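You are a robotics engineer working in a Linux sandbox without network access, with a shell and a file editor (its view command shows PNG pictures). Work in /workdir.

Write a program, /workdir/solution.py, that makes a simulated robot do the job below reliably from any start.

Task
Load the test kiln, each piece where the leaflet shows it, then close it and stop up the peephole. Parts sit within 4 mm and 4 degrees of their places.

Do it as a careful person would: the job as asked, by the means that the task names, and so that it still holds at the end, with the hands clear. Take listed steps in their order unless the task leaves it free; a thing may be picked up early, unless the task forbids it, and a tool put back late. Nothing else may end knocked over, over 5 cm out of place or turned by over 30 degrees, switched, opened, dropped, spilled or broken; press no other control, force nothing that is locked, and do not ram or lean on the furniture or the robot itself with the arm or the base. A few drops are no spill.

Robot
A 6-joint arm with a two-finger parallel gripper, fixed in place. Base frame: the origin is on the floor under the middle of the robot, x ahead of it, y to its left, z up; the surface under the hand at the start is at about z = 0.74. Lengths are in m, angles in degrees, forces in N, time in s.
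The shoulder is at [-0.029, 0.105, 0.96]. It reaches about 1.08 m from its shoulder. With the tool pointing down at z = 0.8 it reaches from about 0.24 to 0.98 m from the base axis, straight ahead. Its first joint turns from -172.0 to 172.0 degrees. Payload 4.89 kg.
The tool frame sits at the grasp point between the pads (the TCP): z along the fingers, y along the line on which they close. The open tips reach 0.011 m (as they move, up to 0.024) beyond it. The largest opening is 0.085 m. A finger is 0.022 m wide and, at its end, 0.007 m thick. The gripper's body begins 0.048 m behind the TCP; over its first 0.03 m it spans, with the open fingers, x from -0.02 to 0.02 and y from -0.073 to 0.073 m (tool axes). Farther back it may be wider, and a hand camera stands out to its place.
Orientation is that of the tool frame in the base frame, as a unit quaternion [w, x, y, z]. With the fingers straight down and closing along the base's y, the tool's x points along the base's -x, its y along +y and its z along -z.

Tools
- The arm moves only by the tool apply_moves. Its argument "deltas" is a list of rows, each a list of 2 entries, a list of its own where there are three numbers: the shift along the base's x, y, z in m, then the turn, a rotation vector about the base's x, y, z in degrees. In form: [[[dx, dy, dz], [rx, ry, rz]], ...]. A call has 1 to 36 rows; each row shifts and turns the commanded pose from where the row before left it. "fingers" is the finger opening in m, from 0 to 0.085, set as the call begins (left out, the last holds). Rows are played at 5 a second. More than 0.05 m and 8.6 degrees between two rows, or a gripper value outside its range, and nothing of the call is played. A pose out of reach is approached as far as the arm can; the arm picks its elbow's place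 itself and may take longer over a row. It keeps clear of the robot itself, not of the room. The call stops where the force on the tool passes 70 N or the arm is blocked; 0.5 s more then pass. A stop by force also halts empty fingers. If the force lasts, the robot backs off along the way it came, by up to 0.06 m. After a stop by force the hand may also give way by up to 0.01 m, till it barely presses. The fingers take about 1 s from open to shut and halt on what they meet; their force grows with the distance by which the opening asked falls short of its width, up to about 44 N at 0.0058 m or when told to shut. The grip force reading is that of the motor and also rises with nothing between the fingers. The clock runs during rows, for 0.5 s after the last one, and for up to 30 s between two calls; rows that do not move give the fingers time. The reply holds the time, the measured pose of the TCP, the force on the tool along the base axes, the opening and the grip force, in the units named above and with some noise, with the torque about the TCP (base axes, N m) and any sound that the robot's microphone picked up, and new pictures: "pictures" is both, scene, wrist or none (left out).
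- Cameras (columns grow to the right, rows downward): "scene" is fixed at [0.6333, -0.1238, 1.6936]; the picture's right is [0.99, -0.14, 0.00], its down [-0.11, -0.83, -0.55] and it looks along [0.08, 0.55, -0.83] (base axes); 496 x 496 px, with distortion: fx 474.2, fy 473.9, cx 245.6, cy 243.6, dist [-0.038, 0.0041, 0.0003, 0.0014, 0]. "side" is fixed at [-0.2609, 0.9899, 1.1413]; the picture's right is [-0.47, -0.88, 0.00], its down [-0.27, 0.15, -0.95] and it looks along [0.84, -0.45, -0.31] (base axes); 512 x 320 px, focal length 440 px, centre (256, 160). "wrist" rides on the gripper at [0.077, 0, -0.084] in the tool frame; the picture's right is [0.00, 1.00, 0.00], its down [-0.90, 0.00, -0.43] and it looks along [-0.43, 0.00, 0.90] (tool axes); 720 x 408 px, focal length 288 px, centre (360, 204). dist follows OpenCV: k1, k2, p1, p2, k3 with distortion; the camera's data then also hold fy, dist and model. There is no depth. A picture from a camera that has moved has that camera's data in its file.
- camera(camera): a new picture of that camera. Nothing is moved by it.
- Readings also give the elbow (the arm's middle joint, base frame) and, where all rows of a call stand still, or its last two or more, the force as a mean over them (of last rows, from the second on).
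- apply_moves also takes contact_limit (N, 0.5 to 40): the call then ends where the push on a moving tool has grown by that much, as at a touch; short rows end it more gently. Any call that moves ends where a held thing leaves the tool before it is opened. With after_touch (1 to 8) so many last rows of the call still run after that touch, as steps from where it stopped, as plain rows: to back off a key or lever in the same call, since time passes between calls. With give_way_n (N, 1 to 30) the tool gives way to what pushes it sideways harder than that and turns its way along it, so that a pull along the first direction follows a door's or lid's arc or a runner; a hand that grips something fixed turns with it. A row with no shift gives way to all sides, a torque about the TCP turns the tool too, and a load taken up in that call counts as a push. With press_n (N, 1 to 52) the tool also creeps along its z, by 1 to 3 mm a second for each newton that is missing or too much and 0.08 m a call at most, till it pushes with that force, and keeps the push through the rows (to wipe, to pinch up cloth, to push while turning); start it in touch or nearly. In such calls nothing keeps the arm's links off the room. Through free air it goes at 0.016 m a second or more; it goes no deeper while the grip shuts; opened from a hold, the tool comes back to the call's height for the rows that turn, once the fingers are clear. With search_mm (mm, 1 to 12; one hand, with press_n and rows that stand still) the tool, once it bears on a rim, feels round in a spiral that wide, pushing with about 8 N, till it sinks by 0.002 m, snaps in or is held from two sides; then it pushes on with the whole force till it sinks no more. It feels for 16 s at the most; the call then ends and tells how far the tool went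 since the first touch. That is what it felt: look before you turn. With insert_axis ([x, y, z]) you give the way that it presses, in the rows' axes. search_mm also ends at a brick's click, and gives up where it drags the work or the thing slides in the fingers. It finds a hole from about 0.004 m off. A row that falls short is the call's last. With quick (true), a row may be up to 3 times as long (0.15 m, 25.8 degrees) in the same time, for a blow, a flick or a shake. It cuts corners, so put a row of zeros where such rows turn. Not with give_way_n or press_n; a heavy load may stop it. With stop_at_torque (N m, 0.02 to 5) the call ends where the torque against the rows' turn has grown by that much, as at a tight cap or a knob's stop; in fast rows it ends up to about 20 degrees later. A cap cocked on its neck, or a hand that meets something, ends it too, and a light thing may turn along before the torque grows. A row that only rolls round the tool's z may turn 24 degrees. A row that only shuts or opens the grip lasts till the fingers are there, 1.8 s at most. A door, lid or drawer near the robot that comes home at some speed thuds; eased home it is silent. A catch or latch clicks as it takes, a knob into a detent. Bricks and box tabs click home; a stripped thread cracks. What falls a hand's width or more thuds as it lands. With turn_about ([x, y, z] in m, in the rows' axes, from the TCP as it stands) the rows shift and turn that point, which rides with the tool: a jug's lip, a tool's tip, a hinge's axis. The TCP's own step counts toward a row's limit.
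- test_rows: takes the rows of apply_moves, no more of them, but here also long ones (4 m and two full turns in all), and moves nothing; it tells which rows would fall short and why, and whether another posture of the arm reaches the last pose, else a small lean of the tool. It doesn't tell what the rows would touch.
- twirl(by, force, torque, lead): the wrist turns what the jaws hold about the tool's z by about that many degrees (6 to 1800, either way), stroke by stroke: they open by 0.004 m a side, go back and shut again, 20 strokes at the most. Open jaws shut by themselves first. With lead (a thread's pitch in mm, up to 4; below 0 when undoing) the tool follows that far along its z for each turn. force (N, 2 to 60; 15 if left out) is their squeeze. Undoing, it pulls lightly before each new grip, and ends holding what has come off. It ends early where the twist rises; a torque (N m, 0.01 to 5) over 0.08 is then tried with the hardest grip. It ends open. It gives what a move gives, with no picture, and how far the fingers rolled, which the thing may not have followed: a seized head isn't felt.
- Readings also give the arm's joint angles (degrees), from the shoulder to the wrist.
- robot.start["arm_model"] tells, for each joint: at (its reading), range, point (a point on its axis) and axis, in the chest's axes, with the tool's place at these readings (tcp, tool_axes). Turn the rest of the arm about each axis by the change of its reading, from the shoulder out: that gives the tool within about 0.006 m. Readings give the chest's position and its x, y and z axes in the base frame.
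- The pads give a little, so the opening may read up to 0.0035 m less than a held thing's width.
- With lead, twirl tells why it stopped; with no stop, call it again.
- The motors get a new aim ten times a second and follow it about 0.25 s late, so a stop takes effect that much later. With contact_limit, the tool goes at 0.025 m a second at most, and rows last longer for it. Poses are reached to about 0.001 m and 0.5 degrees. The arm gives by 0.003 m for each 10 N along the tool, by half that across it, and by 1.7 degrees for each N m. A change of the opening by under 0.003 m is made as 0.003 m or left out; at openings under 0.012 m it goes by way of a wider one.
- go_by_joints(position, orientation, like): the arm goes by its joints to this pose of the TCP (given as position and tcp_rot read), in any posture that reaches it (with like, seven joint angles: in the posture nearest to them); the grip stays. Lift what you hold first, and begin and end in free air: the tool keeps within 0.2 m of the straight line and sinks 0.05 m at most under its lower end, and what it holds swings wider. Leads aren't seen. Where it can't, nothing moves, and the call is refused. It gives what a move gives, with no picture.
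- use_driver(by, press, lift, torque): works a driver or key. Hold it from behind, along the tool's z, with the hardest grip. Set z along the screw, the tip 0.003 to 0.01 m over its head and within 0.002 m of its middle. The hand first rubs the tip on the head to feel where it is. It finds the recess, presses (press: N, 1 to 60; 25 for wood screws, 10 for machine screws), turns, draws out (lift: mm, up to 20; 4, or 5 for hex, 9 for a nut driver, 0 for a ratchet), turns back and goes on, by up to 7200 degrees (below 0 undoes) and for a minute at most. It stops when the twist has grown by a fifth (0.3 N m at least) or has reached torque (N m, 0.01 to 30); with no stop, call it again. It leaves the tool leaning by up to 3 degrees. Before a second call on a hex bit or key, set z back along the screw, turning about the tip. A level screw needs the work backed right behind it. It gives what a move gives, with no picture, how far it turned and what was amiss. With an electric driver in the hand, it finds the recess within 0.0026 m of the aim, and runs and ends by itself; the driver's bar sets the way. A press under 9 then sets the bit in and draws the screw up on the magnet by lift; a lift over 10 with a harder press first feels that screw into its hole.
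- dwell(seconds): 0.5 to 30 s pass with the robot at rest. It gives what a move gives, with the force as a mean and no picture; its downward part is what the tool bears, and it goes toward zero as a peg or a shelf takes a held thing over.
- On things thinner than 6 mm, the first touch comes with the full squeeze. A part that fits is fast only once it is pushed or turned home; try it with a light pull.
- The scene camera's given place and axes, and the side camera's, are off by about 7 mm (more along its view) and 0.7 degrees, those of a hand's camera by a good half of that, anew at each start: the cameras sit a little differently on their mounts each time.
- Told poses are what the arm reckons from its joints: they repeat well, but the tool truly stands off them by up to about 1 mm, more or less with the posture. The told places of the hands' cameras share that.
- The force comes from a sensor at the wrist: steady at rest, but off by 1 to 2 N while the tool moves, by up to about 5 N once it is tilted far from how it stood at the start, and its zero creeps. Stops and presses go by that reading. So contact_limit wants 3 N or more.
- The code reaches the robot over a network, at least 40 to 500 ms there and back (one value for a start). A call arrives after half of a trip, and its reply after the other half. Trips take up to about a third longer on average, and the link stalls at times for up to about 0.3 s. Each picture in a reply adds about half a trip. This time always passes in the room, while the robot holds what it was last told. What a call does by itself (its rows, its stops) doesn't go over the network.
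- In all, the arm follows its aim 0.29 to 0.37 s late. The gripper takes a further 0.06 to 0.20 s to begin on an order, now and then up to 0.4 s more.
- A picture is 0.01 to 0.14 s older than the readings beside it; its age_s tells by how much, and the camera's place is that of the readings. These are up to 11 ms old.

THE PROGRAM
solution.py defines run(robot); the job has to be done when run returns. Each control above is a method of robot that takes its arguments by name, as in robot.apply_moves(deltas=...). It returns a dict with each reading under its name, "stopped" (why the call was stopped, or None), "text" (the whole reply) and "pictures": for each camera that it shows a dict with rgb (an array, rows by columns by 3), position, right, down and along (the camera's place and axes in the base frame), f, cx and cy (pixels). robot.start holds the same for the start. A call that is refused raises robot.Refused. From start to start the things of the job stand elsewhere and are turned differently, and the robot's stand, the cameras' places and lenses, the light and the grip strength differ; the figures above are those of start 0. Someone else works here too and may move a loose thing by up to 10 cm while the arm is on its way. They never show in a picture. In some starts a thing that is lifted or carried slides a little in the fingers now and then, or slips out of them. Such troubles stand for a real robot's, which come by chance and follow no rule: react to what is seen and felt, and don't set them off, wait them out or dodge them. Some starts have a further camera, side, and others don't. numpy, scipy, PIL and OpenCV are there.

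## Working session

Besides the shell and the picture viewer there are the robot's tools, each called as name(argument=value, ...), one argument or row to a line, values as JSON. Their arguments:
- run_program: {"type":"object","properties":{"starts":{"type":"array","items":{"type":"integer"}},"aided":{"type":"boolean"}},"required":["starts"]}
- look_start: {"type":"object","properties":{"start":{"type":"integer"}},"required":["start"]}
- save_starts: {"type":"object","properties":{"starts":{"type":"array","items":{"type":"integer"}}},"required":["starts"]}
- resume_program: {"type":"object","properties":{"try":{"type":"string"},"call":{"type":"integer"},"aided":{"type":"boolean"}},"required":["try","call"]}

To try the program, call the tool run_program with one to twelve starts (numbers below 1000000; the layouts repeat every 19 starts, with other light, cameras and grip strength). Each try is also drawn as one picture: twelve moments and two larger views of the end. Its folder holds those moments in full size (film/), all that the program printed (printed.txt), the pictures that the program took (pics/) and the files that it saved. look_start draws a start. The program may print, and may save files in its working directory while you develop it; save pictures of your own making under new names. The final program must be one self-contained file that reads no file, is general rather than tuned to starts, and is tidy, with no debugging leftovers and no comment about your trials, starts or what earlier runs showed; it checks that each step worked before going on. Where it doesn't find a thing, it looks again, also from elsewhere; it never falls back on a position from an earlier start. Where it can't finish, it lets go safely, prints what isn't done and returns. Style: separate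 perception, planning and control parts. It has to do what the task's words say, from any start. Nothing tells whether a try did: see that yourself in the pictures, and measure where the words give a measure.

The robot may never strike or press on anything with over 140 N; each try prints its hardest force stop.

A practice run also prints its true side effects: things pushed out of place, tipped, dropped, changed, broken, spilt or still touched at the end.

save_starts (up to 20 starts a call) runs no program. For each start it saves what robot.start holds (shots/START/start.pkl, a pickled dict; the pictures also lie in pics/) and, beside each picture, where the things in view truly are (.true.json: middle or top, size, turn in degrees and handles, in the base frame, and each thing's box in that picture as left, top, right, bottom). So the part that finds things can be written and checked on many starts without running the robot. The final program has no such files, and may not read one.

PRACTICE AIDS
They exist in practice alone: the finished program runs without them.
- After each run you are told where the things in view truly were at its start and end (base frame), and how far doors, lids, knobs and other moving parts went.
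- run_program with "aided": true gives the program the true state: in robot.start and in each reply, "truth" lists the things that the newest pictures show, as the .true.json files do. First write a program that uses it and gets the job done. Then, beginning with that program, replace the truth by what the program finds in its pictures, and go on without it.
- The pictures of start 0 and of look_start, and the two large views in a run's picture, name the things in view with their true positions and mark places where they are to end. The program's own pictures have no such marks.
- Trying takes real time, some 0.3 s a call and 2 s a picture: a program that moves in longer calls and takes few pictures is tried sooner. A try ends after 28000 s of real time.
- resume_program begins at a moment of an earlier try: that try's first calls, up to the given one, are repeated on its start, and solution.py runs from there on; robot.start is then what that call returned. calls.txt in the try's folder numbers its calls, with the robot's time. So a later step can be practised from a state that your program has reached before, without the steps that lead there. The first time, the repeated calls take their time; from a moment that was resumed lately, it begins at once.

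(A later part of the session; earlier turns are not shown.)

```bash
cd /workdir; cat src/a_geometry.py src/b_catalogue.py
```

```text
"""Load the test kiln as its leaflet shows, close it and stop up the peephole.

The file has five parts: geometry, the catalogue of things, perception, planning and control.
Poses are 4 x 4 matrices in the robot's base frame; lengths are in m and angles in degrees.
"""
import copy
import functools
import itertools
from collections import Counter, namedtuple

import cv2
import numpy as np
from scipy.spatial import ConvexHull
from scipy.spatial.transform import Rotation

# ======================================================================================
# Geometry
# ======================================================================================

MM = 0.001
X, Y, Z = np.eye(3)


def shift(vector):
    """The pose that only shifts."""
    pose = np.eye(4)
    pose[:3, 3] = vector
    return pose


def turn(vector, about=(0.0, 0.0, 0.0)):
    """The pose that turns by a rotation vector about a point."""
    pose = np.eye(4)
    pose[:3, :3] = cv2.Rodrigues(np.radians(np.asarray(vector, float)))[0]
    pose[:3, 3] = about - pose[:3, :3] @ about
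    return pose


def standing_at(x, y, z, yaw):
    return shift((x, y, z)) @ turn(yaw * Z)


def inverse(pose):
    result = np.eye(4)
    result[:3, :3] = pose[:3, :3].T
    result[:3, 3] = -pose[:3, :3].T @ pose[:3, 3]
    return result


def apply(pose, points):
    return np.asarray(points) @ pose[:3, :3].T + pose[:3, 3]


def turn_between(start, end):
    """The rotation vector, in base axes, that takes one orientation to another."""
    return Rotation.from_matrix(end[:3, :3] @ start[:3, :3].T).as_rotvec(degrees=True)


def is_near(first, second, distance, angle):
    return length(first[:3, 3] - second[:3, 3]) < distance and length(turn_between(first, second)) < angle


def blend(start, end, share):
    """The pose part way along the straight move from start to end."""
    pose = turn(turn_between(start, end) * share, start[:3, 3]) @ start
    return shift((end[:3, 3] - start[:3, 3]) * share) @ pose


def length(vector):
    return float(np.linalg.norm(vector))


def unit(vectors):
    return vectors / (np.linalg.norm(vectors, axis=-1, keepdims=True) + 1e-12)


def bearing(vector):
    return float(np.degrees(np.arctan2(vector[1], vector[0])))


def angle_between(first, second):
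    return float(np.degrees(np.arccos(np.clip(unit(first) @ unit(second), -1, 1))))


def wrap(angle, period=360):
    """The angle nearest to zero that differs from this one by whole periods."""
    return (angle + period / 2) % period - period / 2


def level_grid(half_x, half_y, cell, z=0.0):
    """Points on a level, in rows along x."""
    x, y = (np.arange(-round(half / cell), round(half / cell) + 1) * cell for half in (half_x, half_y))
    return np.stack(np.broadcast_arrays(x, y[:, None], z), axis=-1)


def box(x, y, z, top=None):
    """Corners of a box from three (low, high) spans in mm; `top` narrows its upper face."""
    faces = ((x, y, z[0]), (*(top or (x, y)), z[1]))
    return MM * np.array([(a, b, c) for xs, ys, c in faces for a in xs for b in ys], float)


def span(size, middle=0.0):
    return middle - size / 2, middle + size / 2


def lathe(profile, sides=36):
    """Corners of a round body about z from (radius, height) pairs in mm."""
    angles = np.arange(sides) * 2 * np.pi / sides
    return MM * np.vstack([np.c_[r * np.cos(angles), r * np.sin(angles), np.full(sides, z)]
                           for r, z in profile])


def circle(radius, x, y, z):
    return lathe([(radius, z)]) + MM * np.array([x, y, 0])


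def rectangle(x, y, z):
    return box(x, y, (z, z))[[0, 1, 3, 2]]


def along_segment(start, end, spacing):
    count = max(1, round(length(end - start) / spacing))
    return start + np.outer((np.arange(count) + 0.5) / count, end - start)


class Solid:
    """A convex body."""

    def __init__(self, corners):
        self.corners = corners
        self.low, self.high = corners.min(axis=0), corners.max(axis=0)
        self.hull = ConvexHull(corners)
        self.planes = np.unique(self.hull.equations.round(6), axis=0)

    def distance(self, points):
        """About how far points lie outside (negative: inside)."""
        return (points @ self.planes[:, :3].T + self.planes[:, 3]).max(axis=-1)

    def hides(self, points, eye, margin):
        """Which sight lines from points to the eye pass through the body, grown by margin."""
        outside = points @ self.planes[:, :3].T + self.planes[:, 3] - margin
        rate = (eye - points) @ self.planes[:, :3].T
        cross = -outside / np.where(np.abs(rate) < 1e-12, 1e-12, rate)
        enter = np.where(rate < 0, cross, 0).max(axis=1, initial=0)
        leave = np.where(rate >= 0, cross, 1).min(axis=1, initial=1)
        return enter < leave

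    def edges(self):
        """Each edge as its two ends and the normals of the two faces that meet there."""
        normals = self.hull.equations[:, :3]
        for face, neighbours in enumerate(self.hull.neighbors):
            for corner, other in enumerate(neighbours):
                if other > face and normals[face] @ normals[other] < 0.99999:
                    ends = self.corners[np.delete(self.hull.simplices[face], corner)]
                    yield ends[0], ends[1], normals[face], normals[other]

    def surface(self, spacing):
        """Points spread over the surface, corners and edges included, with their normals."""
        points, normals = [], []
        for triangle, plane in zip(self.corners[self.hull.simplices], self.hull.equations):
            sides = np.linalg.norm(triangle - np.roll(triangle, 1, axis=0), axis=1)
            count = int(np.ceil(2 * sides.max() / spacing))
            mix = np.array([(i, j, count - i - j) for i in range(count + 1)
                            for j in range(count + 1 - i)]) / count
            points.append(mix @ triangle)
            normals.append(np.tile(plane[:3], (len(mix), 1)))
        points, normals = np.vstack(points), np.vstack(normals)
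        keep = np.unique(np.floor(points / spacing + 0.25), axis=0, return_index=True)[1]
        return points[keep], normals[keep]


# ======================================================================================
# Catalogue: the shapes of the things and of the hand, and what the leaflet asks for
# ======================================================================================

TABLE_Z = 0.74
BODY_EDGE, PAINT_EDGE, PEN_LINE, ROUND_LIP = range(4)  # a round lip shows only where it hides the inside


# Hue, its tolerance and the span of saturation, with the table's grey taken as neutral.
HUES = {"pink": (349, 14, 0.18, 0.58), "red": (7, 13, 0.3, 1), "orange": (14, 8, 0.35, 1),
        "brown": (25, 8, 0.35, 1), "yellow": (49, 13, 0.38, 1), "green": (115, 35, 0.15, 1),
        "blue": (216, 22, 0.2, 1), "purple": (274, 26, 0.15, 1)}


class Shape:
    """A kind of thing, standing on z = 0 of its own frame.

    It is known by its `tinted` solids, which have the `colour`; their section at `level` (mm) is
    sought at the `yaws`. `markings` are (closed outline, face normal, kind of edge), `bulk` is a
    coarse stand-in for all solids, `symmetry` the least turn about z that changes nothing (0: round).
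    """

    def __init__(self, name, colour, level, tinted, plain=(), markings=(), bulk=(), symmetry=360,
                 yaws=None, spacing=3):
        self.name, self.colour, self.level, self.symmetry = name, colour, level * MM, symmetry
        self.yaws = yaws or range(0, symmetry or 1, 10)
        self.tinted = [Solid(corners) for corners in tinted]
        self.solids = self.tinted + [Solid(corners) for corners in plain]
        self.bulk = [Solid(corners) for corners in bulk] or self.solids
        self.corners = np.vstack([solid.corners for solid in self.bulk])
        self.height = self.corners[:, 2].max()
        self.middle = (self.corners.min(axis=0) + self.corners.max(axis=0)) / 2
        self.radius = np.linalg.norm(self.corners[:, :2], axis=1).max()
        self.edges = self._sample_edges(markings, spacing * MM)
        self.skin = self._sample_skin(2 * spacing * MM)
        self.shell = np.vstack([solid.surface(3 * spacing * MM)[0] for solid in self.bulk])

    def _exposed(self, points, solid):
        others = [other.distance(points) for other in self.solids if other is not solid]
        return np.min(others, axis=0) > 0.3 * MM if others else np.ones(len(points), bool)

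    def _sample_edges(self, markings, spacing):
        """Rows of point, direction, the two face normals and the kind of edge."""
        def rows(start, end, first, second, kind):
            return [(*point, *unit(end - start), *first, *second, kind)
                    for point in along_segment(start, end, spacing)]

        found = []
        for solid in self.solids:
            own = np.array([row for edge in solid.edges() for row in rows(*edge, BODY_EDGE)])
            found.append(own[self._exposed(own[:, :3], solid)])
        for outline, normal, kind in markings:
            for start, end in zip(outline, np.roll(outline, -1, axis=0)):
                second = np.cross(normal, unit(end - start)) if kind == ROUND_LIP else normal
                found.append(np.array(rows(start, end, normal, second, kind)))
        return np.vstack(found)

    def _sample_skin(self, spacing):
        """Rows of point and normal, well inside the faces that show the colour."""
        found = []
        for solid in self.tinted:
            points, normals = solid.surface(spacing)
            points += 0.1 * (solid.corners.mean(axis=0) - points) * (1 - np.abs(normals))
            found.append(np.c_[points, normals][self._exposed(points, solid)])
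        skin = np.vstack(found)
        return skin[skin[:, 5] > 0.3] if self.colour == "pale" else skin


def pot(name, colour, profile, mouth, lip=PAINT_EDGE):
    radius, height = max(r for r, _ in profile), profile[-1][1]
    return Shape(name, colour, height / 2, [lathe(profile)],
                 markings=[(circle(mouth, 0, 0, height), Z, lip)],
                 bulk=[lathe([(radius, 0), (radius, height)], 16)], symmetry=0)


def peg(profile, x, z, sides=36):
    """A round body along y from (radius, y) pairs in mm."""
    return lathe(profile, sides)[:, [0, 2, 1]] + MM * np.array([x, 0, z])


def tent(name, width):
    """A folded card that stands with its ridge along x."""
    def prism(*outline):
        return MM * np.array([(x, y, z) for x in span(width) for y, z in outline])

    return Shape(name, "pale", 1, [prism((-140, 0), (-90, 0), (-90, 94.6))],
                 [prism((-90, 0), (-90, 94.6), (0, 265), (140, 0))], yaws=range(-40, 41, 4), spacing=10)


LEDGE, FLOOR = 35, 43
DISH_PROFILE = [(14, 0), (17.5, 3), (20, 7), (21.6, 13), (22.3, 22), (21.8, 22.5)]
PEEPHOLE_RIMS = [(peg([(8, -95)], 36, 74), -Y, PAINT_EDGE), (peg([(8, -73)], 36, 74), Y, PAINT_EDGE)]
FRONT_ARROW = MM * np.array([0, -106, 2])

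KILN = Shape(
    "kiln base", "pale", LEDGE - 1, [box(span(190), span(190), (21, LEDGE))],
    [box(span(196), span(196), (0, 21)),
     np.vstack([box(span(144), span(144), (LEDGE, 39)), rectangle(span(136), span(136), FLOOR)])],
    [(circle(16.4, x, 0, FLOOR + 0.4), Z, PEN_LINE) for x in (-31, 31)]
    + [(rectangle(span(120.7), span(17.7, y), FLOOR + 0.4), Z, PEN_LINE) for y in (-50, 50)],
    symmetry=180, spacing=4)
PINK_DISH = pot("pink dish", "pink", DISH_PROFILE, 19)
YELLOW_DISH = pot("yellow dish", "yellow", DISH_PROFILE, 19)
CUP = pot("blue cup", "blue", [(16, 0), (18.7, 3), (20.3, 8), (20.3, 37.5), (19.8, 38)], 17)
VASE = pot("green vase", "green",
           [(14, 0), (17.5, 4), (20, 10), (21, 18), (19.8, 28), (17, 36), (14.4, 41.2), (13.2, 42)], 11)
BOWL = pot("purple bowl", "purple",
           [(14, 0), (17.5, 4), (20.5, 10), (22.3, 18), (23.1, 27.5), (22.4, 28.2)], 20.5, ROUND_LIP)
PROP = Shape("prop", "brown", 30, [box(span(120), span(18), (0, 38))], symmetry=180)
SHELF = Shape("shelf", "pale", 7, [box(span(52), span(124), (0, 8))],
              markings=[(circle(21, 0, y, 8.4), Z, PAINT_EDGE) for y in (-33, 33)], symmetry=180)
CONE_PACK = Shape(
    "cone pack", "red", 15,
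    [box(span(8, x), span(8), (12, 36), (span(2.5, x), span(2.5))) for x in (-13, 0, 13)],
    [box(span(41.6), span(17.8), (0, 12))],
    bulk=[box(span(42), span(18), (0, 12)), box(span(34), span(8), (12, 36), (span(29), span(3)))],
    symmetry=180, spacing=1.5)
WALL = Shape(
    "wall section", "pale", 109,
    [box(span(190), span(22, y), (0, 110)) for y in (-84, 84)]
    + [box(span(22, x), span(146), (0, 110)) for x in (-84, 84)],
    [box(span(30, x), span(24), (82, 97)) for x in (-110, 110)], PEEPHOLE_RIMS,
    yaws=range(0, 90, 6), spacing=4)
LID = Shape(
    "lid", "black", 45, [lathe([(15.7, 35), (15.7, 50), (14.5, 52)])],
    [box(span(190), span(190), (7, 25)), lathe([(10.4, 25), (10.4, 35)])],
    bulk=[box(span(190), span(190), (7, 25)), box(span(142), span(142), (0, 7)),
          lathe([(16, 25), (16, 52)], 16)], symmetry=90, yaws=[0])
BUNG = Shape(
    "bung", "orange", 14,
    [box(span(23.6), (-24.8, -0.5), (0, 23.6)), peg([(7, -0.5), (7, 22), (5, 25)], 0, 12)],
    bulk=[box(span(24), (-25, -0.5), (0, 24)), peg([(7, -0.5), (7, 25)], 0, 12, 8)], spacing=1.5)
PEG_MIDDLE = MM * np.array([0, 11, 12])
LEAFLET, PLAN_CARD = tent("leaflet", 420), tent("loading plan", 200)
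DECKS = {PROP: 38, SHELF: 8.7, WALL: 110, LID: 25}  # the heights (mm) at which they can bear a piece


class Step:
    """A step of the leaflet: a piece and its place (mm) in the kiln's frame.

    That frame has x to the right and y to the back, away from the red arrow. A piece that goes
    in snugly has an `engagement` (mm); one that `covers` others shuts them off from the hand.
    `slack` is the distance (mm) and the turn that are let pass, as the camera measures them.
    """

    def __init__(self, shape, place, engagement=0, covers=False, slack=(2, 2)):
        self.shape, self.place = shape, shift(MM * np.array(place))
        self.engagement, self.covers = engagement * MM, covers
        self.slack = np.array(slack) * (MM, 1)


PROP_TOP, SHELF_TOP, LID_SEAT = FLOOR + 38, FLOOR + 46.7, LEDGE + 103
WALL_STEP = Step(WALL, (0, 0, LEDGE), engagement=8, covers=True)
STEPS = [Step(PINK_DISH, (-31, 0, FLOOR)), Step(YELLOW_DISH, (31, 0, FLOOR)),
         Step(PROP, (0, 50.5, FLOOR)), Step(PROP, (0, -50.5, FLOOR)),
         Step(SHELF, (-35, 0, PROP_TOP), covers=True), Step(SHELF, (35, 0, PROP_TOP)),
         Step(VASE, (35, 33, SHELF_TOP)), Step(CUP, (-35, 33, SHELF_TOP)),
         Step(CONE_PACK, (35, -33, SHELF_TOP)), Step(BOWL, (-35, -33, SHELF_TOP)),
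         WALL_STEP, Step(LID, (0, 0, LID_SEAT), covers=True, slack=(2.4, 2)),
         Step(BUNG, (36, -95, LEDGE + 62), engagement=25, slack=(3.2, 5))]

WIDEST_OPENING = 0.085
CAMERA_AT = np.array([0.077, 0.0, -0.084])
CAMERA_ALONG = unit(np.array([-0.43, 0.0, 0.903]))
FOREARM = np.vstack([Solid(part).surface(20 * MM)[0] for part in (
    lathe([(40, -250), (40, 0)], 12), peg([(15, -57), (30, -47), (40, -25), (40, 175)], 0, 0, 12))])


def finger_reach(opening):
    """How far the fingertips stand beyond the TCP; they swing forward as they close."""
    return 0.92 * np.sqrt(0.0572 ** 2 - (opening / 2 - 0.0049) ** 2) - 0.0286


@functools.cache
def fingers(opening_mm):
    """The solids of both fingers and their linkage, in the tool frame."""
    inner, tip = opening_mm / 2, finger_reach(opening_mm * MM) / MM

    def slab(half_width, outline):
        return MM * np.array([(x, y, z) for x in (-half_width, half_width) for y, z in outline])

    parts = [slab(11, [(inner, tip), (inner + 7.5, tip), (inner + 7.5, tip - 38), (inner, tip - 38)]),
             slab(8, [(inner + 7, tip - 1), (inner + 15, tip - 16), (inner + 16, tip - 38),
                      (inner + 7, tip - 38)]),
             slab(14, [(inner + 1, tip - 38), (inner + 17, tip - 34), (inner + 33, tip - 47),
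                       (inner + 33, tip - 57), (inner + 1, tip - 52)]),
             slab(20, [(inner + 1, tip - 46), (inner + 31, tip - 52), (inner / 2 + 52, -76),
                       (36, -92), (6, -80)])]
    return [Solid(part * (1, side, 1)) for part in parts for side in (1, -1)]


@functools.cache
def hand_points(opening_mm):
    """Points all over the hand, its camera and the wrist, in the tool frame."""
    camera = apply(shift(CAMERA_AT) @ turn(-25.5 * Y), box(span(34), span(50), (-32, 4)))
    body = [lathe([(39, -190), (39, -90), (32, -62)], 12), lathe([(60, -300), (60, -190)], 12),
            box((0, 80), span(30), (-135, -110)), box((-61, -30), span(50), (-130, -80)), camera]
    return np.vstack([solid.surface(6 * MM if i < 4 else 10 * MM)[0]
                      for i, solid in enumerate(fingers(opening_mm))]
                     + [Solid(part).surface(14 * MM)[0] for part in body])
```

```bash
cd /workdir; cat src/d_scene.py src/e_arm.py
```

```text
LIKELY, CLEARLY_BETTER = 0.5, 0.12


def likeliest(things, views, others):
    """The thing that the views bear out best, with its likeness; a later one has to be clearly better."""
    best, best_score = None, -1.0
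    for thing in things:
        score = likeness(thing, views, others)
        if score > best_score + CLEARLY_BETTER:
            best, best_score = thing, score
    return best, best_score


class Scene:
    """What is believed to stand where. `lost` has the last known poses of pieces that have gone."""

    def __init__(self, kiln):
        self.kiln, self.table, self.ends = kiln, None, (-1.0, 1.0)
        self.cards, self.pieces, self.lost = [], [], []

    @property
    def things(self):
        return [self.kiln, *self.cards, *self.pieces]

    @property
    def level(self):
        return self.kiln.pose[2, 3]

    @property
    def missing(self):
        """The shapes that are not accounted for, the large ones first."""
        wanted = Counter(step.shape for step in STEPS) - Counter(piece.shape for piece in self.pieces)
        return sorted(wanted.elements(), key=lambda shape: -shape.radius)

    def without(self, piece):
        scene = copy.copy(self)
        scene.pieces = [other for other in self.pieces if other is not piece]
        return scene

    def replace(self, piece, seen):
        """Believe a piece to be as it was seen or, with None, to be lost."""
        self.pieces = self.without(piece).pieces
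        if seen:
            self.pieces.append(seen)
        else:
            self.lost.append(piece)

    def target(self, step):
        """Where a step's piece belongs; the lid and the bung go by the wall section as it sits."""
        wall = step.shape in (LID, BUNG) and self.placed(WALL_STEP)
        return (wall.pose @ inverse(WALL_STEP.place) if wall else self.kiln.pose) @ step.place

    def placed(self, step):
        """The piece that sits in a step's place, or None."""
        target = self.target(step)
        return next((piece for piece in self.pieces
                     if piece.shape is step.shape and (offset(piece, target) < step.slack).all()), None)

    def open_steps(self):
        return [step for step in STEPS if not self.placed(step)]

    def next_step(self):
        return next(iter(self.open_steps()), None)

    def piece_for(self, step):
        """The nearest piece that would do for a step and has no place yet, or None."""
        taken = [self.placed(other) for other in STEPS]
        free = [piece for piece in self.pieces if piece.shape is step.shape and piece not in taken]
        return min(free, key=lambda piece: offset(piece, self.target(step))[0], default=None)

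    def take_stock(self, views):
        """The first look round: the pieces, the cards, the part of the table in use, and its ends."""
        self.find_missing(views)
        for shape in (LEAFLET, PLAN_CARD):
            found = find(shape, views, next(self.areas(shape)), self.things)
            self.cards += [card for score, card in found[:1] if score > 0.8 * LIKELY]
        corners = np.vstack([thing.corners for thing in (self.kiln, *self.pieces)]) * (1, 1, 0)
        self.table = Solid(np.vstack([corners, corners + 2 * Z]))
        self.ends = table_ends(self.kiln, self.pieces, views)

    def areas(self, shape):
        """Where a shape may stand, as (frame, half width, half depth): the table, then on other things."""
        yield self.kiln.pose, 0.75, 0.5
        levels = {FLOOR * MM} | {step.place[2, 3] for step in STEPS if step.shape is shape}
        for level in sorted(levels):
            yield shift(level * Z) @ self.kiln.pose, 0.14, 0.14
        for piece in self.pieces:
            deck = DECKS.get(piece.shape)
            if deck:
                yield (standing_at(*piece.middle[:2], piece.bottom + deck * MM, 0),
                       piece.shape.radius, piece.shape.radius)

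    def find_missing(self, views):
        for shape in self.missing:
            best, best_score = None, LIKELY
            for area in self.areas(shape):
                for score, thing in find(shape, views, area, self.things)[:1]:
                    if score > 0.4 * LIKELY:
                        perched = refine(thing, views, self.things, PERCHED, reaches=(8, 6, 4, 3, 2, 1.5))
                        thing, score = likeliest([thing, perched], views, self.things)
                    if score > best_score and not overlaps(thing, self.things):
                        best, best_score = thing, score
                if best_score > LIKELY + CLEARLY_BETTER:
                    break
            note('found', shape.name, round(best_score, 2), best and apply(inverse(self.kiln.pose), best.middle).round(3), best and round(angle_between(best.pose[:3, 2], Z)), thing=best)
            self.pieces += [best] if best else []

    def upright(self, piece):
        """The piece as it would stand on the nearest level that can bear it."""
        levels = [frame[2, 3] for frame, _, _ in self.without(piece).areas(piece.shape)]
        level = min(levels, key=lambda z: abs(z - piece.bottom))
        return Thing(piece.shape, standing_at(*piece.pose[:2, 3], level, bearing(piece.pose[:, 0])))

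    def doubts(self, piece, views):
        """Whether views that show a piece speak against its believed pose."""
        others = self.without(piece).things
        views = [view for view in views if Outline(piece, view, others, most=100).share > 0.4]
        seen, score = likeliest([piece, settle(piece, views, others)], views, others) if views else (piece, 1)
        note('doubt?', piece.shape.name, len(views), round(score, 2), offset(seen, piece.pose).round(4), thing=seen)
        return score < LIKELY or (offset(seen, piece.pose) > (1.5 * MM, 1.5)).any()

    def sight(self, piece, views, least=LIKELY):
        """Measure a piece anew near its believed pose; gives it as it is seen, or None."""
        others = self.without(piece).things
        fits = [max((settle(self.upright(piece), views, others, extent) for extent in (8 * MM, 20 * MM)),
                    key=lambda fit: likeness(fit, views, others))]
        if not is_near(self.upright(piece).pose, piece.pose, MM, 1):
            fits.append(settle(piece, views, others))
        if len(views) > 1:
            fits += [refine(fit, views, others, PERCHED) for fit in fits]
        seen, score = likeliest(fits, views, others)
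        note('sight', piece.shape.name, round(score, 2), offset(seen, piece.pose).round(4), *(['fit%d' % fits.index(seen)] if seen is not fits[0] else []), thing=seen)
        seen = seen if score > least else None
        self.replace(piece, seen)
        return seen


class Hold:
    """A piece in the fingers, posed in the tool frame and followed there by the hand's camera."""

    def __init__(self, thing, width):
        self.thing, self.width = thing, width
        self.seen = None

    def watch(self, view, others):
        """Follow any slide since the last picture, and give the piece's likeness.

        The first picture only tells how the piece looks in the fingers.
        """
        before = (self.seen or self.thing).moved(view.tool)
        guesses = [before]
        if self.seen:
            twisted = search(before, view, 0, 15, others, plane=view.tool)
            guesses += [search(guess, view, 14 * MM, 15, others, plane=view.tool @ turn(90 * X))
                        for guess in (before, twisted)]
            guesses.append(refine(before, [view], others, ASKEW, view.tool, reaches=(30, 20, 12, 8, 6, 4, 3)))
        fits = [refine(guess, [view], others, IN_FINGERS, view.tool) for guess in guesses]
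        best, score = likeliest([before, *fits] if self.seen else fits, [view], others)
        seen = best.moved(inverse(view.tool))
        note('hold', seen.shape.name, round(likeness(before, [view], others), 2), round(score, 2), *(() if best is before else (((seen.middle - (self.seen or self.thing).middle) / MM).round(1), turn_between((self.seen or self.thing).pose, seen.pose).round(1), 'SLID' if self.seen else '')), thing=best)
        if self.seen is None:
            self.seen = seen
        elif score > 0.5 * LIKELY:
            self.thing, self.seen = self.thing.moved(seen.pose @ inverse(self.seen.pose)), seen
        return score
# ======================================================================================
# Planning
# ======================================================================================

class Kinematics:
    """The six joints of the arm, in the posture that it starts in (elbow up, wrist outward)."""

    def __init__(self, start):
        model = start["arm_model"]
        point, axis = np.array(model["point"]), np.array(model["axis"])
        self.hub = np.array(start["chest position"]) + point[0]
        self.upper = length(np.cross(point[3] - point[1], axis[1]))
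        self.fore = length(np.cross(point[4] - point[3], axis[1]))
        self.aside = (point[5] - point[0]) @ axis[1]
        self.wrist = (point[5] - point[6]) @ axis[5]
        self.hand = (np.array(model["tcp"]) - point[5]) @ axis[6]
        self.limits = np.delete(np.array(model["range"]), 2, axis=0)

    def joints(self, pose, spare=0.0):
        """The joint angles for a tool pose, or None; `spare` is the reach to keep in hand."""
        x, z = pose[:3, 0], pose[:3, 2]
        centre = pose[:3, 3] - self.hand * z - self.hub
        radius = np.hypot(centre[0], centre[1])
        if radius < 0.3:
            return None
        pan = np.arctan2(centre[1], centre[0]) - np.arcsin(self.aside / radius)
        out, side = np.array([np.cos(pan), np.sin(pan), 0]), np.array([-np.sin(pan), np.cos(pan), 0])
        link = unit(np.cross(z, side))
        wrist = centre - self.wrist * link
        stretch = np.hypot(wrist @ out, wrist[2])
        if stretch > self.upper + self.fore - spare:
            return None
        elbow = np.arccos(min((stretch ** 2 - self.upper ** 2 - self.fore ** 2)
                              / (2 * self.upper * self.fore), 0.999))
        lift = (np.arctan2(wrist @ out, wrist[2])
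                - np.arctan2(self.fore * np.sin(elbow), self.upper + self.fore * np.cos(elbow)))
        pitch = np.arctan2(-link[2], link @ out)
        roll = np.arctan2(np.cross(x, link) @ z, -link @ x)
        angles = np.degrees([pan, lift, elbow, lift + elbow - pitch, np.arccos(z @ side), roll])
        inside = (angles > self.limits[:, 0]) & (angles < self.limits[:, 1])
        return angles if inside.all() else None

    def reaches(self, pose, spare=6 * MM):
        """Whether the pose is in reach with some stretch and some roll to spare."""
        angles = self.joints(pose, spare)
        return angles is not None and abs(angles[5]) < self.limits[5, 1] - 1000 * spare

    def forearm(self, pose):
        """Points over the forearm and the housing at its end, which stands out to the right of the hand."""
        pan, lift, elbow = self.joints(pose, -5 * MM)[:3]
        return apply(shift(self.hub) @ turn(pan * Z) @ turn(lift * Y) @ shift(self.upper * Z)
                     @ turn(elbow * Y) @ shift(self.fore * Z), FOREARM)

    def flight(self, start, end, level, tuck):
        """Tool poses that rise to a level, drawn in by `tuck`, go round the arm's base and come down.

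        The hand turns the way that keeps the last joint off its stops. None if a pose is out of reach.
        """
        first, last = self.joints(start, -5 * MM), self.joints(end, -5 * MM)
        spin = (last[0] - last[5]) - (first[0] - first[5])
        spin += wrap(bearing(end[:, 1]) - bearing(start[:, 1]) - spin)
        unspun = turn(-spin * Z) @ end
        places = []
        for pose, angles in ((start, first), (end, last)):
            out = pose[:2, 3] - self.hub[:2]
            places.append(np.array([length(out), angles[0] + wrap(bearing(out) - angles[0]), pose[2, 3]]))
        corners = np.array([(*places[0], 0), (places[0][0] - tuck, places[0][1], level, 0),
                            (places[1][0] - tuck, places[1][1], level, 1), (*places[1], 1)])
        poses = [start]
        for a, b in itertools.pairwise(corners):
            count = int(np.ceil(length((b - a) * (1, np.radians(a[0]), 1, np.radians(spin) / 8)) / 0.02))
            for radius, pan, z, share in np.linspace(a, b, count + 1)[1:]:
                pose = turn(spin * share * Z) @ blend(start, unspun, share)
                pose[:3, 3] = apply(turn(pan * Z), (radius, 0, z)) + self.hub * (1, 1, 0)
                if self.joints(pose, 2 * MM) is None:
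                    return None
                poses.append(pose)
        return poses


def hand_pose(place, heading, lean=0.0):
    """Fingers down and the camera facing the heading; a lean tips the fingers that way too."""
    return shift(place) @ turn(heading * Z) @ turn((180 - lean) * Y)


def viewpoint(target, heading, lean, distance):
    """The tool pose whose camera shows the target in the part of the picture free of fingers."""
    pose = hand_pose((0, 0, 0), heading, lean)
    sight = apply(turn(14 * Y), CAMERA_ALONG)
    return shift(target - apply(pose, CAMERA_AT + distance * sight)) @ pose
```

```bash
cd /workdir; cat src/f_plan.py src/g_control.py
```

```text
# Where the pads bear (mm in the thing's frame), the camera's heading, the width gripped, how far the
# tips may pass that point, the level that they keep above, and how little the site is liked.
Site = namedtuple("Site", "point heading width depth floor cost", defaults=[2.5, 0])
Grip = namedtuple("Grip", "tool width cost")
Move = namedtuple("Move", "grip pick target cost piece", defaults=[None])

SITES = {
    PINK_DISH: [Site((0, 0, 18), 0, 44, 12)],
    YELLOW_DISH: [Site((0, 0, 18), 0, 44, 12)],
    CUP: [Site((0, 0, 26), 0, 40, 13)],
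    VASE: [Site((0, 0, 18), 0, 42, 9)],
    BOWL: [Site((0, 0, 24), 0, 46, 13)],
    PROP: [Site((aside, 0, 26), 0, 18, 10, cost=abs(aside) / 12) for aside in (0, -20, 20, -40, 40, -52, 52)],
    SHELF: [Site((0, aside, 6), 90, 52, 5, 1.8, abs(aside) / 8) for aside in (0, -20, 20, -40, 40)],
    CONE_PACK: [Site((0, 0, 8), 0, 18, 6), Site((0, 0, 8), 90, 42, 6, cost=1)],
    WALL: [Site((aside, y, 95), heading, 22, 18, cost=abs(aside) / 6 + (aside / 45) ** 4)
           for y in (-84, 84) for heading in (0, 180) for aside in (0, -20, 20, -40, 40, -55, 55)]
    + [Site((x, way * aside, z), heading, 22, depth, cost=cost)
       for x in (-84, 84) for heading in (90, -90) for way in (-1, 1)
       for aside, z, depth, cost in ((30, 95, 18, 5), (45, 95, 18, 8), (36, 100, 12, 9))],
    LID: [Site((0, 0, 43), heading, 31.5, 12, 28) for heading in range(0, 90, 15)],
    BUNG: [Site((0, -17, 12), heading, 24, 9) for heading in (90, -90)]
    + [Site((0, 0, 12), heading, 50, 9, cost=2) for heading in (0, 180)]}
PICK_ROOM, PLACE_ROOM = 12 * MM, 7 * MM
HOVER = 0.07
CLUTTER = 0.12  # the height up to which things that are no part of the job may stand on the table


@functools.cache
def grips(shape):
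    """The ways to hold a shape, the best first.

    The hand leans only about its closing line. If it leans far, the pads take a low piece by their corners.
    """
    found, body = [], [Thing(shape, np.eye(4))]
    for site, lean in itertools.product(SITES[shape], (0, 10, -10, 20, -20, 30, -30, 40, 50)):
        room, width = site.point[2] - site.floor, site.width * MM
        sine, cosine = abs(np.sin(np.radians(lean))), np.cos(np.radians(lean))
        off_middle = 0 if room - 11 * sine > 1.5 * cosine else 7
        depth = min(site.depth, (room - (11 - off_middle) * sine) / cosine) * MM
        tool = (hand_pose(MM * np.array(site.point), site.heading, lean)
                @ shift((-np.sign(lean) * off_middle * MM, 0, depth - finger_reach(width))))
        if depth > 1.5 * MM and clearance(hand_at(tool, width + PICK_ROOM), body) > 2 * MM:
            blind = clearance(apply(tool, [CAMERA_AT]), body) < 0.035
            cost = site.cost + (lean / 20) ** 2 + 0.2 * (lean < 0) + 3 * blind + off_middle
            found.append(Grip(tool, width, cost))
    return sorted(found, key=lambda grip: grip.cost)


def hand_at(tool, opening, held=None):
    """Points of the hand, and of what it holds, at a tool pose."""
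    points = hand_points(round(opening / MM))
    if held:
        points = np.vstack([points, held.shell])
    return apply(tool, points)


class Planner:
    """Chooses what to move next, and the grips, resting places and ways through the air for it.

    `shunned` lists tool poses at which something has gone wrong; others are preferred to them.
    """

    RELAY_COST = 4

    def __init__(self, kinematics, scene, shunned=()):
        self.kinematics, self.scene, self.shunned = kinematics, scene, list(shunned)

    def without(self, piece):
        return Planner(self.kinematics, self.scene.without(piece), self.shunned)

    def next_move(self, piece, target=None, waiting=()):
        """The move that brings a piece toward its target (None: aside), or else one that clears its way."""
        planner = self.without(piece)
        ends = [piece] if target is None else [piece, Thing(piece.shape, target)]
        blockers = [other for end in ends for other in planner.in_the_way(end)]
        if not blockers:
            for _ in range(6):
                move = planner.move(piece, target)
                if not move:
                    break
                if planner.has_route(piece, move):
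                    return move._replace(piece=piece)
                planner.shunned += [move.pick, move.target @ move.grip.tool]
            near = [other for other in planner.scene.pieces
                    if min(length(other.middle - end.middle) for end in ends) < other.shape.radius + 0.2]
            blockers = (other for other in near if planner.without(other).move(piece, target))
        moves = (self.next_move(other, None, [*waiting, piece]) for other in blockers if other not in waiting)
        return next(filter(None, moves), None)

    def has_route(self, piece, move):
        start = shift(self.way_out(piece)) @ move.pick
        end = shift(self.way_out(Thing(piece.shape, move.target))) @ move.target @ move.grip.tool
        return bool(self.route(start, end, move.grip.width, Thing(piece.shape, inverse(move.grip.tool))))

    def way_out(self, thing):
        """The straight shift that takes a thing from where it is into free air."""
        if thing.shape is BUNG and (offset(thing, self.scene.target(STEPS[-1])) < (0.025, 20)).all():
            return -0.045 * unit(thing.pose[:3, 1] * (1, 1, 0))
        tops = [other.top for other in self.scene.pieces
                if clearance(thing.shell * (1, 1, 0) + (other.bottom + 0.008) * Z, [other]) < 0.03]
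        return max([HOVER, *(top + 0.02 - thing.bottom for top in tops)]) * Z

    def in_the_way(self, thing):
        """The pieces that a thing would run into on its way out."""
        way = self.way_out(thing)
        swept = np.vstack([thing.shell + share * way for share in np.linspace(0.1, 1, 16)])
        return [other for other in self.scene.pieces
                if can_clash(thing, other) and clearance(swept, [other]) < -2.5 * MM]

    def body(self, tool, opening, held=None):
        """Points of the forearm, the hand and what it holds, at a tool pose."""
        return np.vstack([self.kinematics.forearm(tool), hand_at(tool, opening, held)])

    def overhang(self, points):
        """How far points pass an end of the table, beyond which there may be a wall."""
        x = apply(inverse(self.scene.kiln.pose), points)[:, 0]
        return max(self.scene.ends[0] - x.min(), x.max() - self.scene.ends[1])

    def stance(self, thing, grip, room, out):
        """The best of the tool poses that hold a thing by a grip, as (cost, pose); None if there is none."""
        options = []
        for yaw in range(0, 360, thing.shape.symmetry or 15):
            tool = thing.pose @ turn(yaw * Z) @ grip.tool
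            if self.kinematics.reaches(out @ tool) and self.kinematics.reaches(tool):
                body = self.body(tool, grip.width + room)
                swept = np.vstack([body + share * out[:3, 3] for share in (0, 0.25, 0.5, 0.75)])
                gap = clearance(swept, self.scene.things, thing.bottom + 2 * MM)
                if gap > 1.5 * MM:
                    roll = self.kinematics.joints(tool)[5]
                    failures = sum(is_near(tool, other, 0.01, 25) for other in self.shunned)
                    overhang = max(0, self.overhang(body) + 0.01) / 0.008
                    options.append((12 * MM / gap + (roll / 130) ** 2 + 2 * failures + overhang ** 3, tool))
        return min(options, key=lambda option: option[0], default=None)

    def stances(self, thing, room):
        """The grips by which a thing can be held where it is, as (cost, grip, tool pose), the best first."""
        out = shift(self.way_out(thing))
        found = [(grip, self.stance(thing, grip, room, out)) for grip in grips(thing.shape)]
        return sorted(((grip.cost + stance[0], grip, stance[1]) for grip, stance in found if stance),
                      key=lambda entry: entry[0])

    def picks(self, thing):
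        """The stances for taking a thing up; a prop that is otherwise out of reach is tipped by the fingers."""
        for tip in (0, 10, -10, 20, -20) if thing.shape is PROP else (0,):
            found = self.stances(Thing(thing.shape, thing.pose @ turn(tip * X, 0.027 * Z)), PICK_ROOM)
            if found:
                break
        return found

    def onward(self, stances, thing, room, limit=np.inf):
        """Of stances taken elsewhere, the best whose grip also serves for the thing where it is."""
        best, out = None, shift(self.way_out(thing))
        for cost, grip, tool in stances:
            if cost >= limit:
                break
            stance = self.stance(thing, grip, room, out)
            if stance and cost + stance[0] < limit:
                limit = cost + stance[0]
                best = Move(grip, tool, stance[1] @ inverse(grip.tool), limit)
        return best

    def move(self, thing, target):
        """How to bring a thing to its target or, where that is better, first to a rest on the table."""
        picks = self.picks(thing)
        if target is None:
            return self.aside(thing, picks)
        best = self.onward(picks, Thing(thing.shape, target), PLACE_ROOM)
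        if not picks or (best and best.cost < picks[0][0] + self.RELAY_COST):
            return best
        places = self.stances(Thing(thing.shape, target), PLACE_ROOM)
        for cost, rest in self.rests(thing) if places else ():
            limit = (best.cost if best else np.inf) - cost - self.RELAY_COST
            first = self.onward(picks, rest, PICK_ROOM, limit - places[0][0])
            second = first and self.onward(places, rest, PICK_ROOM, limit - first.cost)
            if second:
                best = first._replace(cost=first.cost + second.cost + cost + self.RELAY_COST)
        return best

    def aside(self, thing, stances):
        """The best move to a rest on the table from one of these stances, or None."""
        best = None
        for cost, rest in self.rests(thing) if stances else ():
            move = self.onward(stances, rest, PICK_ROOM, (best.cost if best else np.inf) - cost)
            best = move._replace(cost=move.cost + cost) if move else best
        return best

    def rests(self, thing):
        """Free places on the table for a thing, as (cost, thing), the near and roomy ones first."""
        shape, found = thing.shape, []
        for point in apply(self.scene.kiln.pose, level_grid(0.55, 0.25, 0.05)).reshape(-1, 3):
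            distance = length((point - thing.middle)[:2])
            if distance > 0.5 or self.scene.table.distance(point) > -0.7 * shape.radius:
                continue
            for yaw in range(0, shape.symmetry or 1, 30):
                rest = Thing(shape, standing_at(*point, bearing(thing.pose[:, 0]) + yaw))
                gap = clearance(rest.shell, self.scene.things)
                if gap > 0.03:
                    found.append((6 * distance + abs(wrap(yaw)) / 180 + 80 * (0.05 - gap), rest))
        return sorted(found, key=lambda entry: entry[0])

    def route(self, start, end, opening, held=None):
        """Tool poses from start to end that are in reach and clear, no higher than need be; or None."""
        if any(self.kinematics.joints(tool, -5 * MM) is None for tool in (start, end)):
            return None
        things = [*self.scene.things, *self.scene.lost]
        ends = [(tool, self.body(tool, opening, held)) for tool in (start, end)]
        leeway = max(0.025, *(self.overhang(points) + 0.01 for _, points in ends))
        cruise = max(tool[2, 3] + max(0, self.scene.level + CLUTTER - points[:, 2].min()) for tool, points in ends)

        def gap(tool):
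            points = self.body(tool, opening, held)
            return min(clearance(points, things), points[:, 2].min() - self.scene.level,
                       leeway - self.overhang(points))

        enough = min(0.025, gap(start) - MM, gap(end) - MM)
        best, best_gap = None, min(4 * MM, enough)
        for rise, tuck in sorted(itertools.product((0, 0.04, 0.08, 0.13, 0.2), (0, 0.03, 0.08, 0.16)), key=sum):
            poses = self.kinematics.flight(start, end, cruise + rise, tuck)
            least = min(map(gap, poses)) if poses else -1
            if least >= enough:
                return poses
            if least > best_gap:
                best, best_gap = poses, least
        return best

    def outlook(self, target, heading, distance, lean=0):
        """A pose in reach and in free air from which the camera shows the target, or None."""
        things = [*self.scene.things, *self.scene.lost]
        for more_lean, more_turn in itertools.product((0, 8, -8, 16, 24, 32), (0, -25, 25)):
            pose = viewpoint(target, heading + more_turn, lean + more_lean, distance)
            if self.kinematics.reaches(pose):
                body = self.body(pose, WIDEST_OPENING)
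                if clearance(body, things) > 0.03 and self.overhang(body) < 0:
                    return pose
        return None
# ======================================================================================
# Control
# ======================================================================================

class Trouble(Exception):
    """A step went wrong in a way that another attempt may mend."""


def row_between(start, end):
    return [(end[:3, 3] - start[:3, 3]).tolist(), turn_between(start, end).tolist()]


def paced(poses, step):
    """Poses along this way, `step` apart at most, with a soft start and a soft stop."""
    costs = [max(length(b[:3, 3] - a[:3, 3]) / step, length(turn_between(a, b)) / 7.5, 1e-6)
             for a, b in itertools.pairwise(poses)]
    marks = np.r_[0, np.cumsum(costs)]
    for count in itertools.count(1):
        speeds = np.minimum(np.minimum(np.arange(1, count + 1), np.arange(count, 0, -1)) / 3, 1)
        if speeds.sum() >= marks[-1]:
            break
    places = np.interp(np.cumsum(speeds) / speeds.sum() * marks[-1], marks, np.arange(len(poses)))
    legs = np.minimum(places.astype(int), len(poses) - 2)
    return [blend(poses[leg], poses[leg + 1], place - leg) for leg, place in zip(legs, places)]


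class Arm:
    """Moves, grips and pictures.

    `aim` is the pose that the motors have been told, `idle` the force reading before the last touch.
    """

    STILL = [[0, 0, 0], [0, 0, 0]]
    MOST_ROWS = 36
    GIVE = 0.25 * MM  # for each newton

    def __init__(self, robot):
        self.robot = robot
        self.reading = robot.start
        self.aim, self.idle = self.pose, self.force
        self.lens = Lens(robot.start["pictures"]["wrist"], self.pose)

    @property
    def pose(self):
        pose = shift(self.reading["position"])
        pose[:3, :3] = Rotation.from_quat(np.roll(self.reading["tcp_rot"], -1)).as_matrix()
        return pose

    @property
    def opening(self):
        return self.reading["gripper_width"]

    @property
    def force(self):
        return np.array(self.reading["wrist_force"])

    def call(self, rows, **options):
        """Play rows; tells whether they were stopped."""
        try:
            self.reading = self.robot.apply_moves(deltas=rows, **options)
        except self.robot.Refused as refusal:
            raise Trouble(f"a move was refused: {refusal}") from refusal
        if self.reading["stopped"]:
            self.aim = self.pose
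        return bool(self.reading["stopped"])

    def play(self, poses, **options):
        """Go through poses, a row each, until the last or a stop; tells whether there was a stop."""
        rows = [row_between(a, b) for a, b in itertools.pairwise([self.aim, *poses])]
        for first in range(0, len(rows), self.MOST_ROWS):
            if self.call(rows[first:first + self.MOST_ROWS], **options):
                return True
        # The aim is drawn toward the reading, which takes out sag and drift but not every jitter.
        self.aim = blend(poses[-1], self.pose, 0.3 if is_near(self.pose, poses[-1], 1.2 * MM, 0.8) else 1)
        return False

    def follow(self, poses, step=0.02, **options):
        """Go through the poses in free air and end precisely at the last."""
        goal = poses[-1]
        for _ in range(3):
            if self.play(paced([self.aim, *poses], step), **options):
                raise Trouble(f"a move was {self.reading['stopped'].split(';')[0]}")
            if is_near(self.pose, goal, 1.2 * MM, 0.8) or not is_near(self.pose, goal, 0.03, 10):
                break
            poses = [goal]
        if not is_near(self.pose, goal, 4 * MM, 2):
            raise Trouble("the arm did not get to its pose")

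    def feel(self, goal, limit, beyond=0.0, engagement=0.0):
        """Go straight to a pose, and `beyond` it, until a touch; gives how far short the tool ends.

        The last millimetres go slowly; over an `engagement` the tool also gives way to the sides,
        so that a chamfer can guide it.
        """
        way, self.idle = unit(goal[:3, 3] - self.aim[:3, 3]), self.force
        options, step = ({"give_way_n": 1}, 0.5 * MM) if engagement else ({}, MM)

        def short():
            return float((goal[:3, 3] - self.pose[:3, 3]) @ way)

        def advance(distance, pace, **more):
            count = int(np.ceil(distance / pace))
            poses = [shift(way * distance * (row + 1) / count) @ self.aim for row in range(count)]
            stopped = bool(poses) and self.play(poses, contact_limit=limit, **more)
            return stopped or (self.idle - self.force) @ way > 0.7 * limit

        touched = advance(short() - engagement - 4 * MM, 5 * MM)
        for _ in range(4):
            if not touched and short() + beyond > MM:
                touched = advance(min(short() + beyond, self.MOST_ROWS * step), step, **options)
        if "left the tool" in (self.reading["stopped"] or ""):
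            raise Trouble("the piece has slipped out")
        return short()

    def feel_round(self, way):
        """Press along a direction and feel round for a hole."""
        self.call([self.STILL] * 2, press_n=6, search_mm=5, insert_axis=unit(way).tolist())
        self.aim = self.pose

    def ease(self, planned, pivot):
        """Turn the hand about a point to its planned orientation, and shift it till little pushes on it."""
        self.play([turn(turn_between(self.pose, planned), pivot) @ self.aim] * 3)
        for _ in range(3):
            push = self.force - self.idle
            if length(push) > 0.8:
                self.play([shift(self.GIVE * push) @ self.aim] * 3)

    def set_fingers(self, opening):
        self.call([self.STILL] * 4, fingers=float(opening))

    def look(self):
        self.call([self.STILL], pictures="wrist")
        return View(self.reading["pictures"]["wrist"], self.lens, self.pose, self.opening)
```

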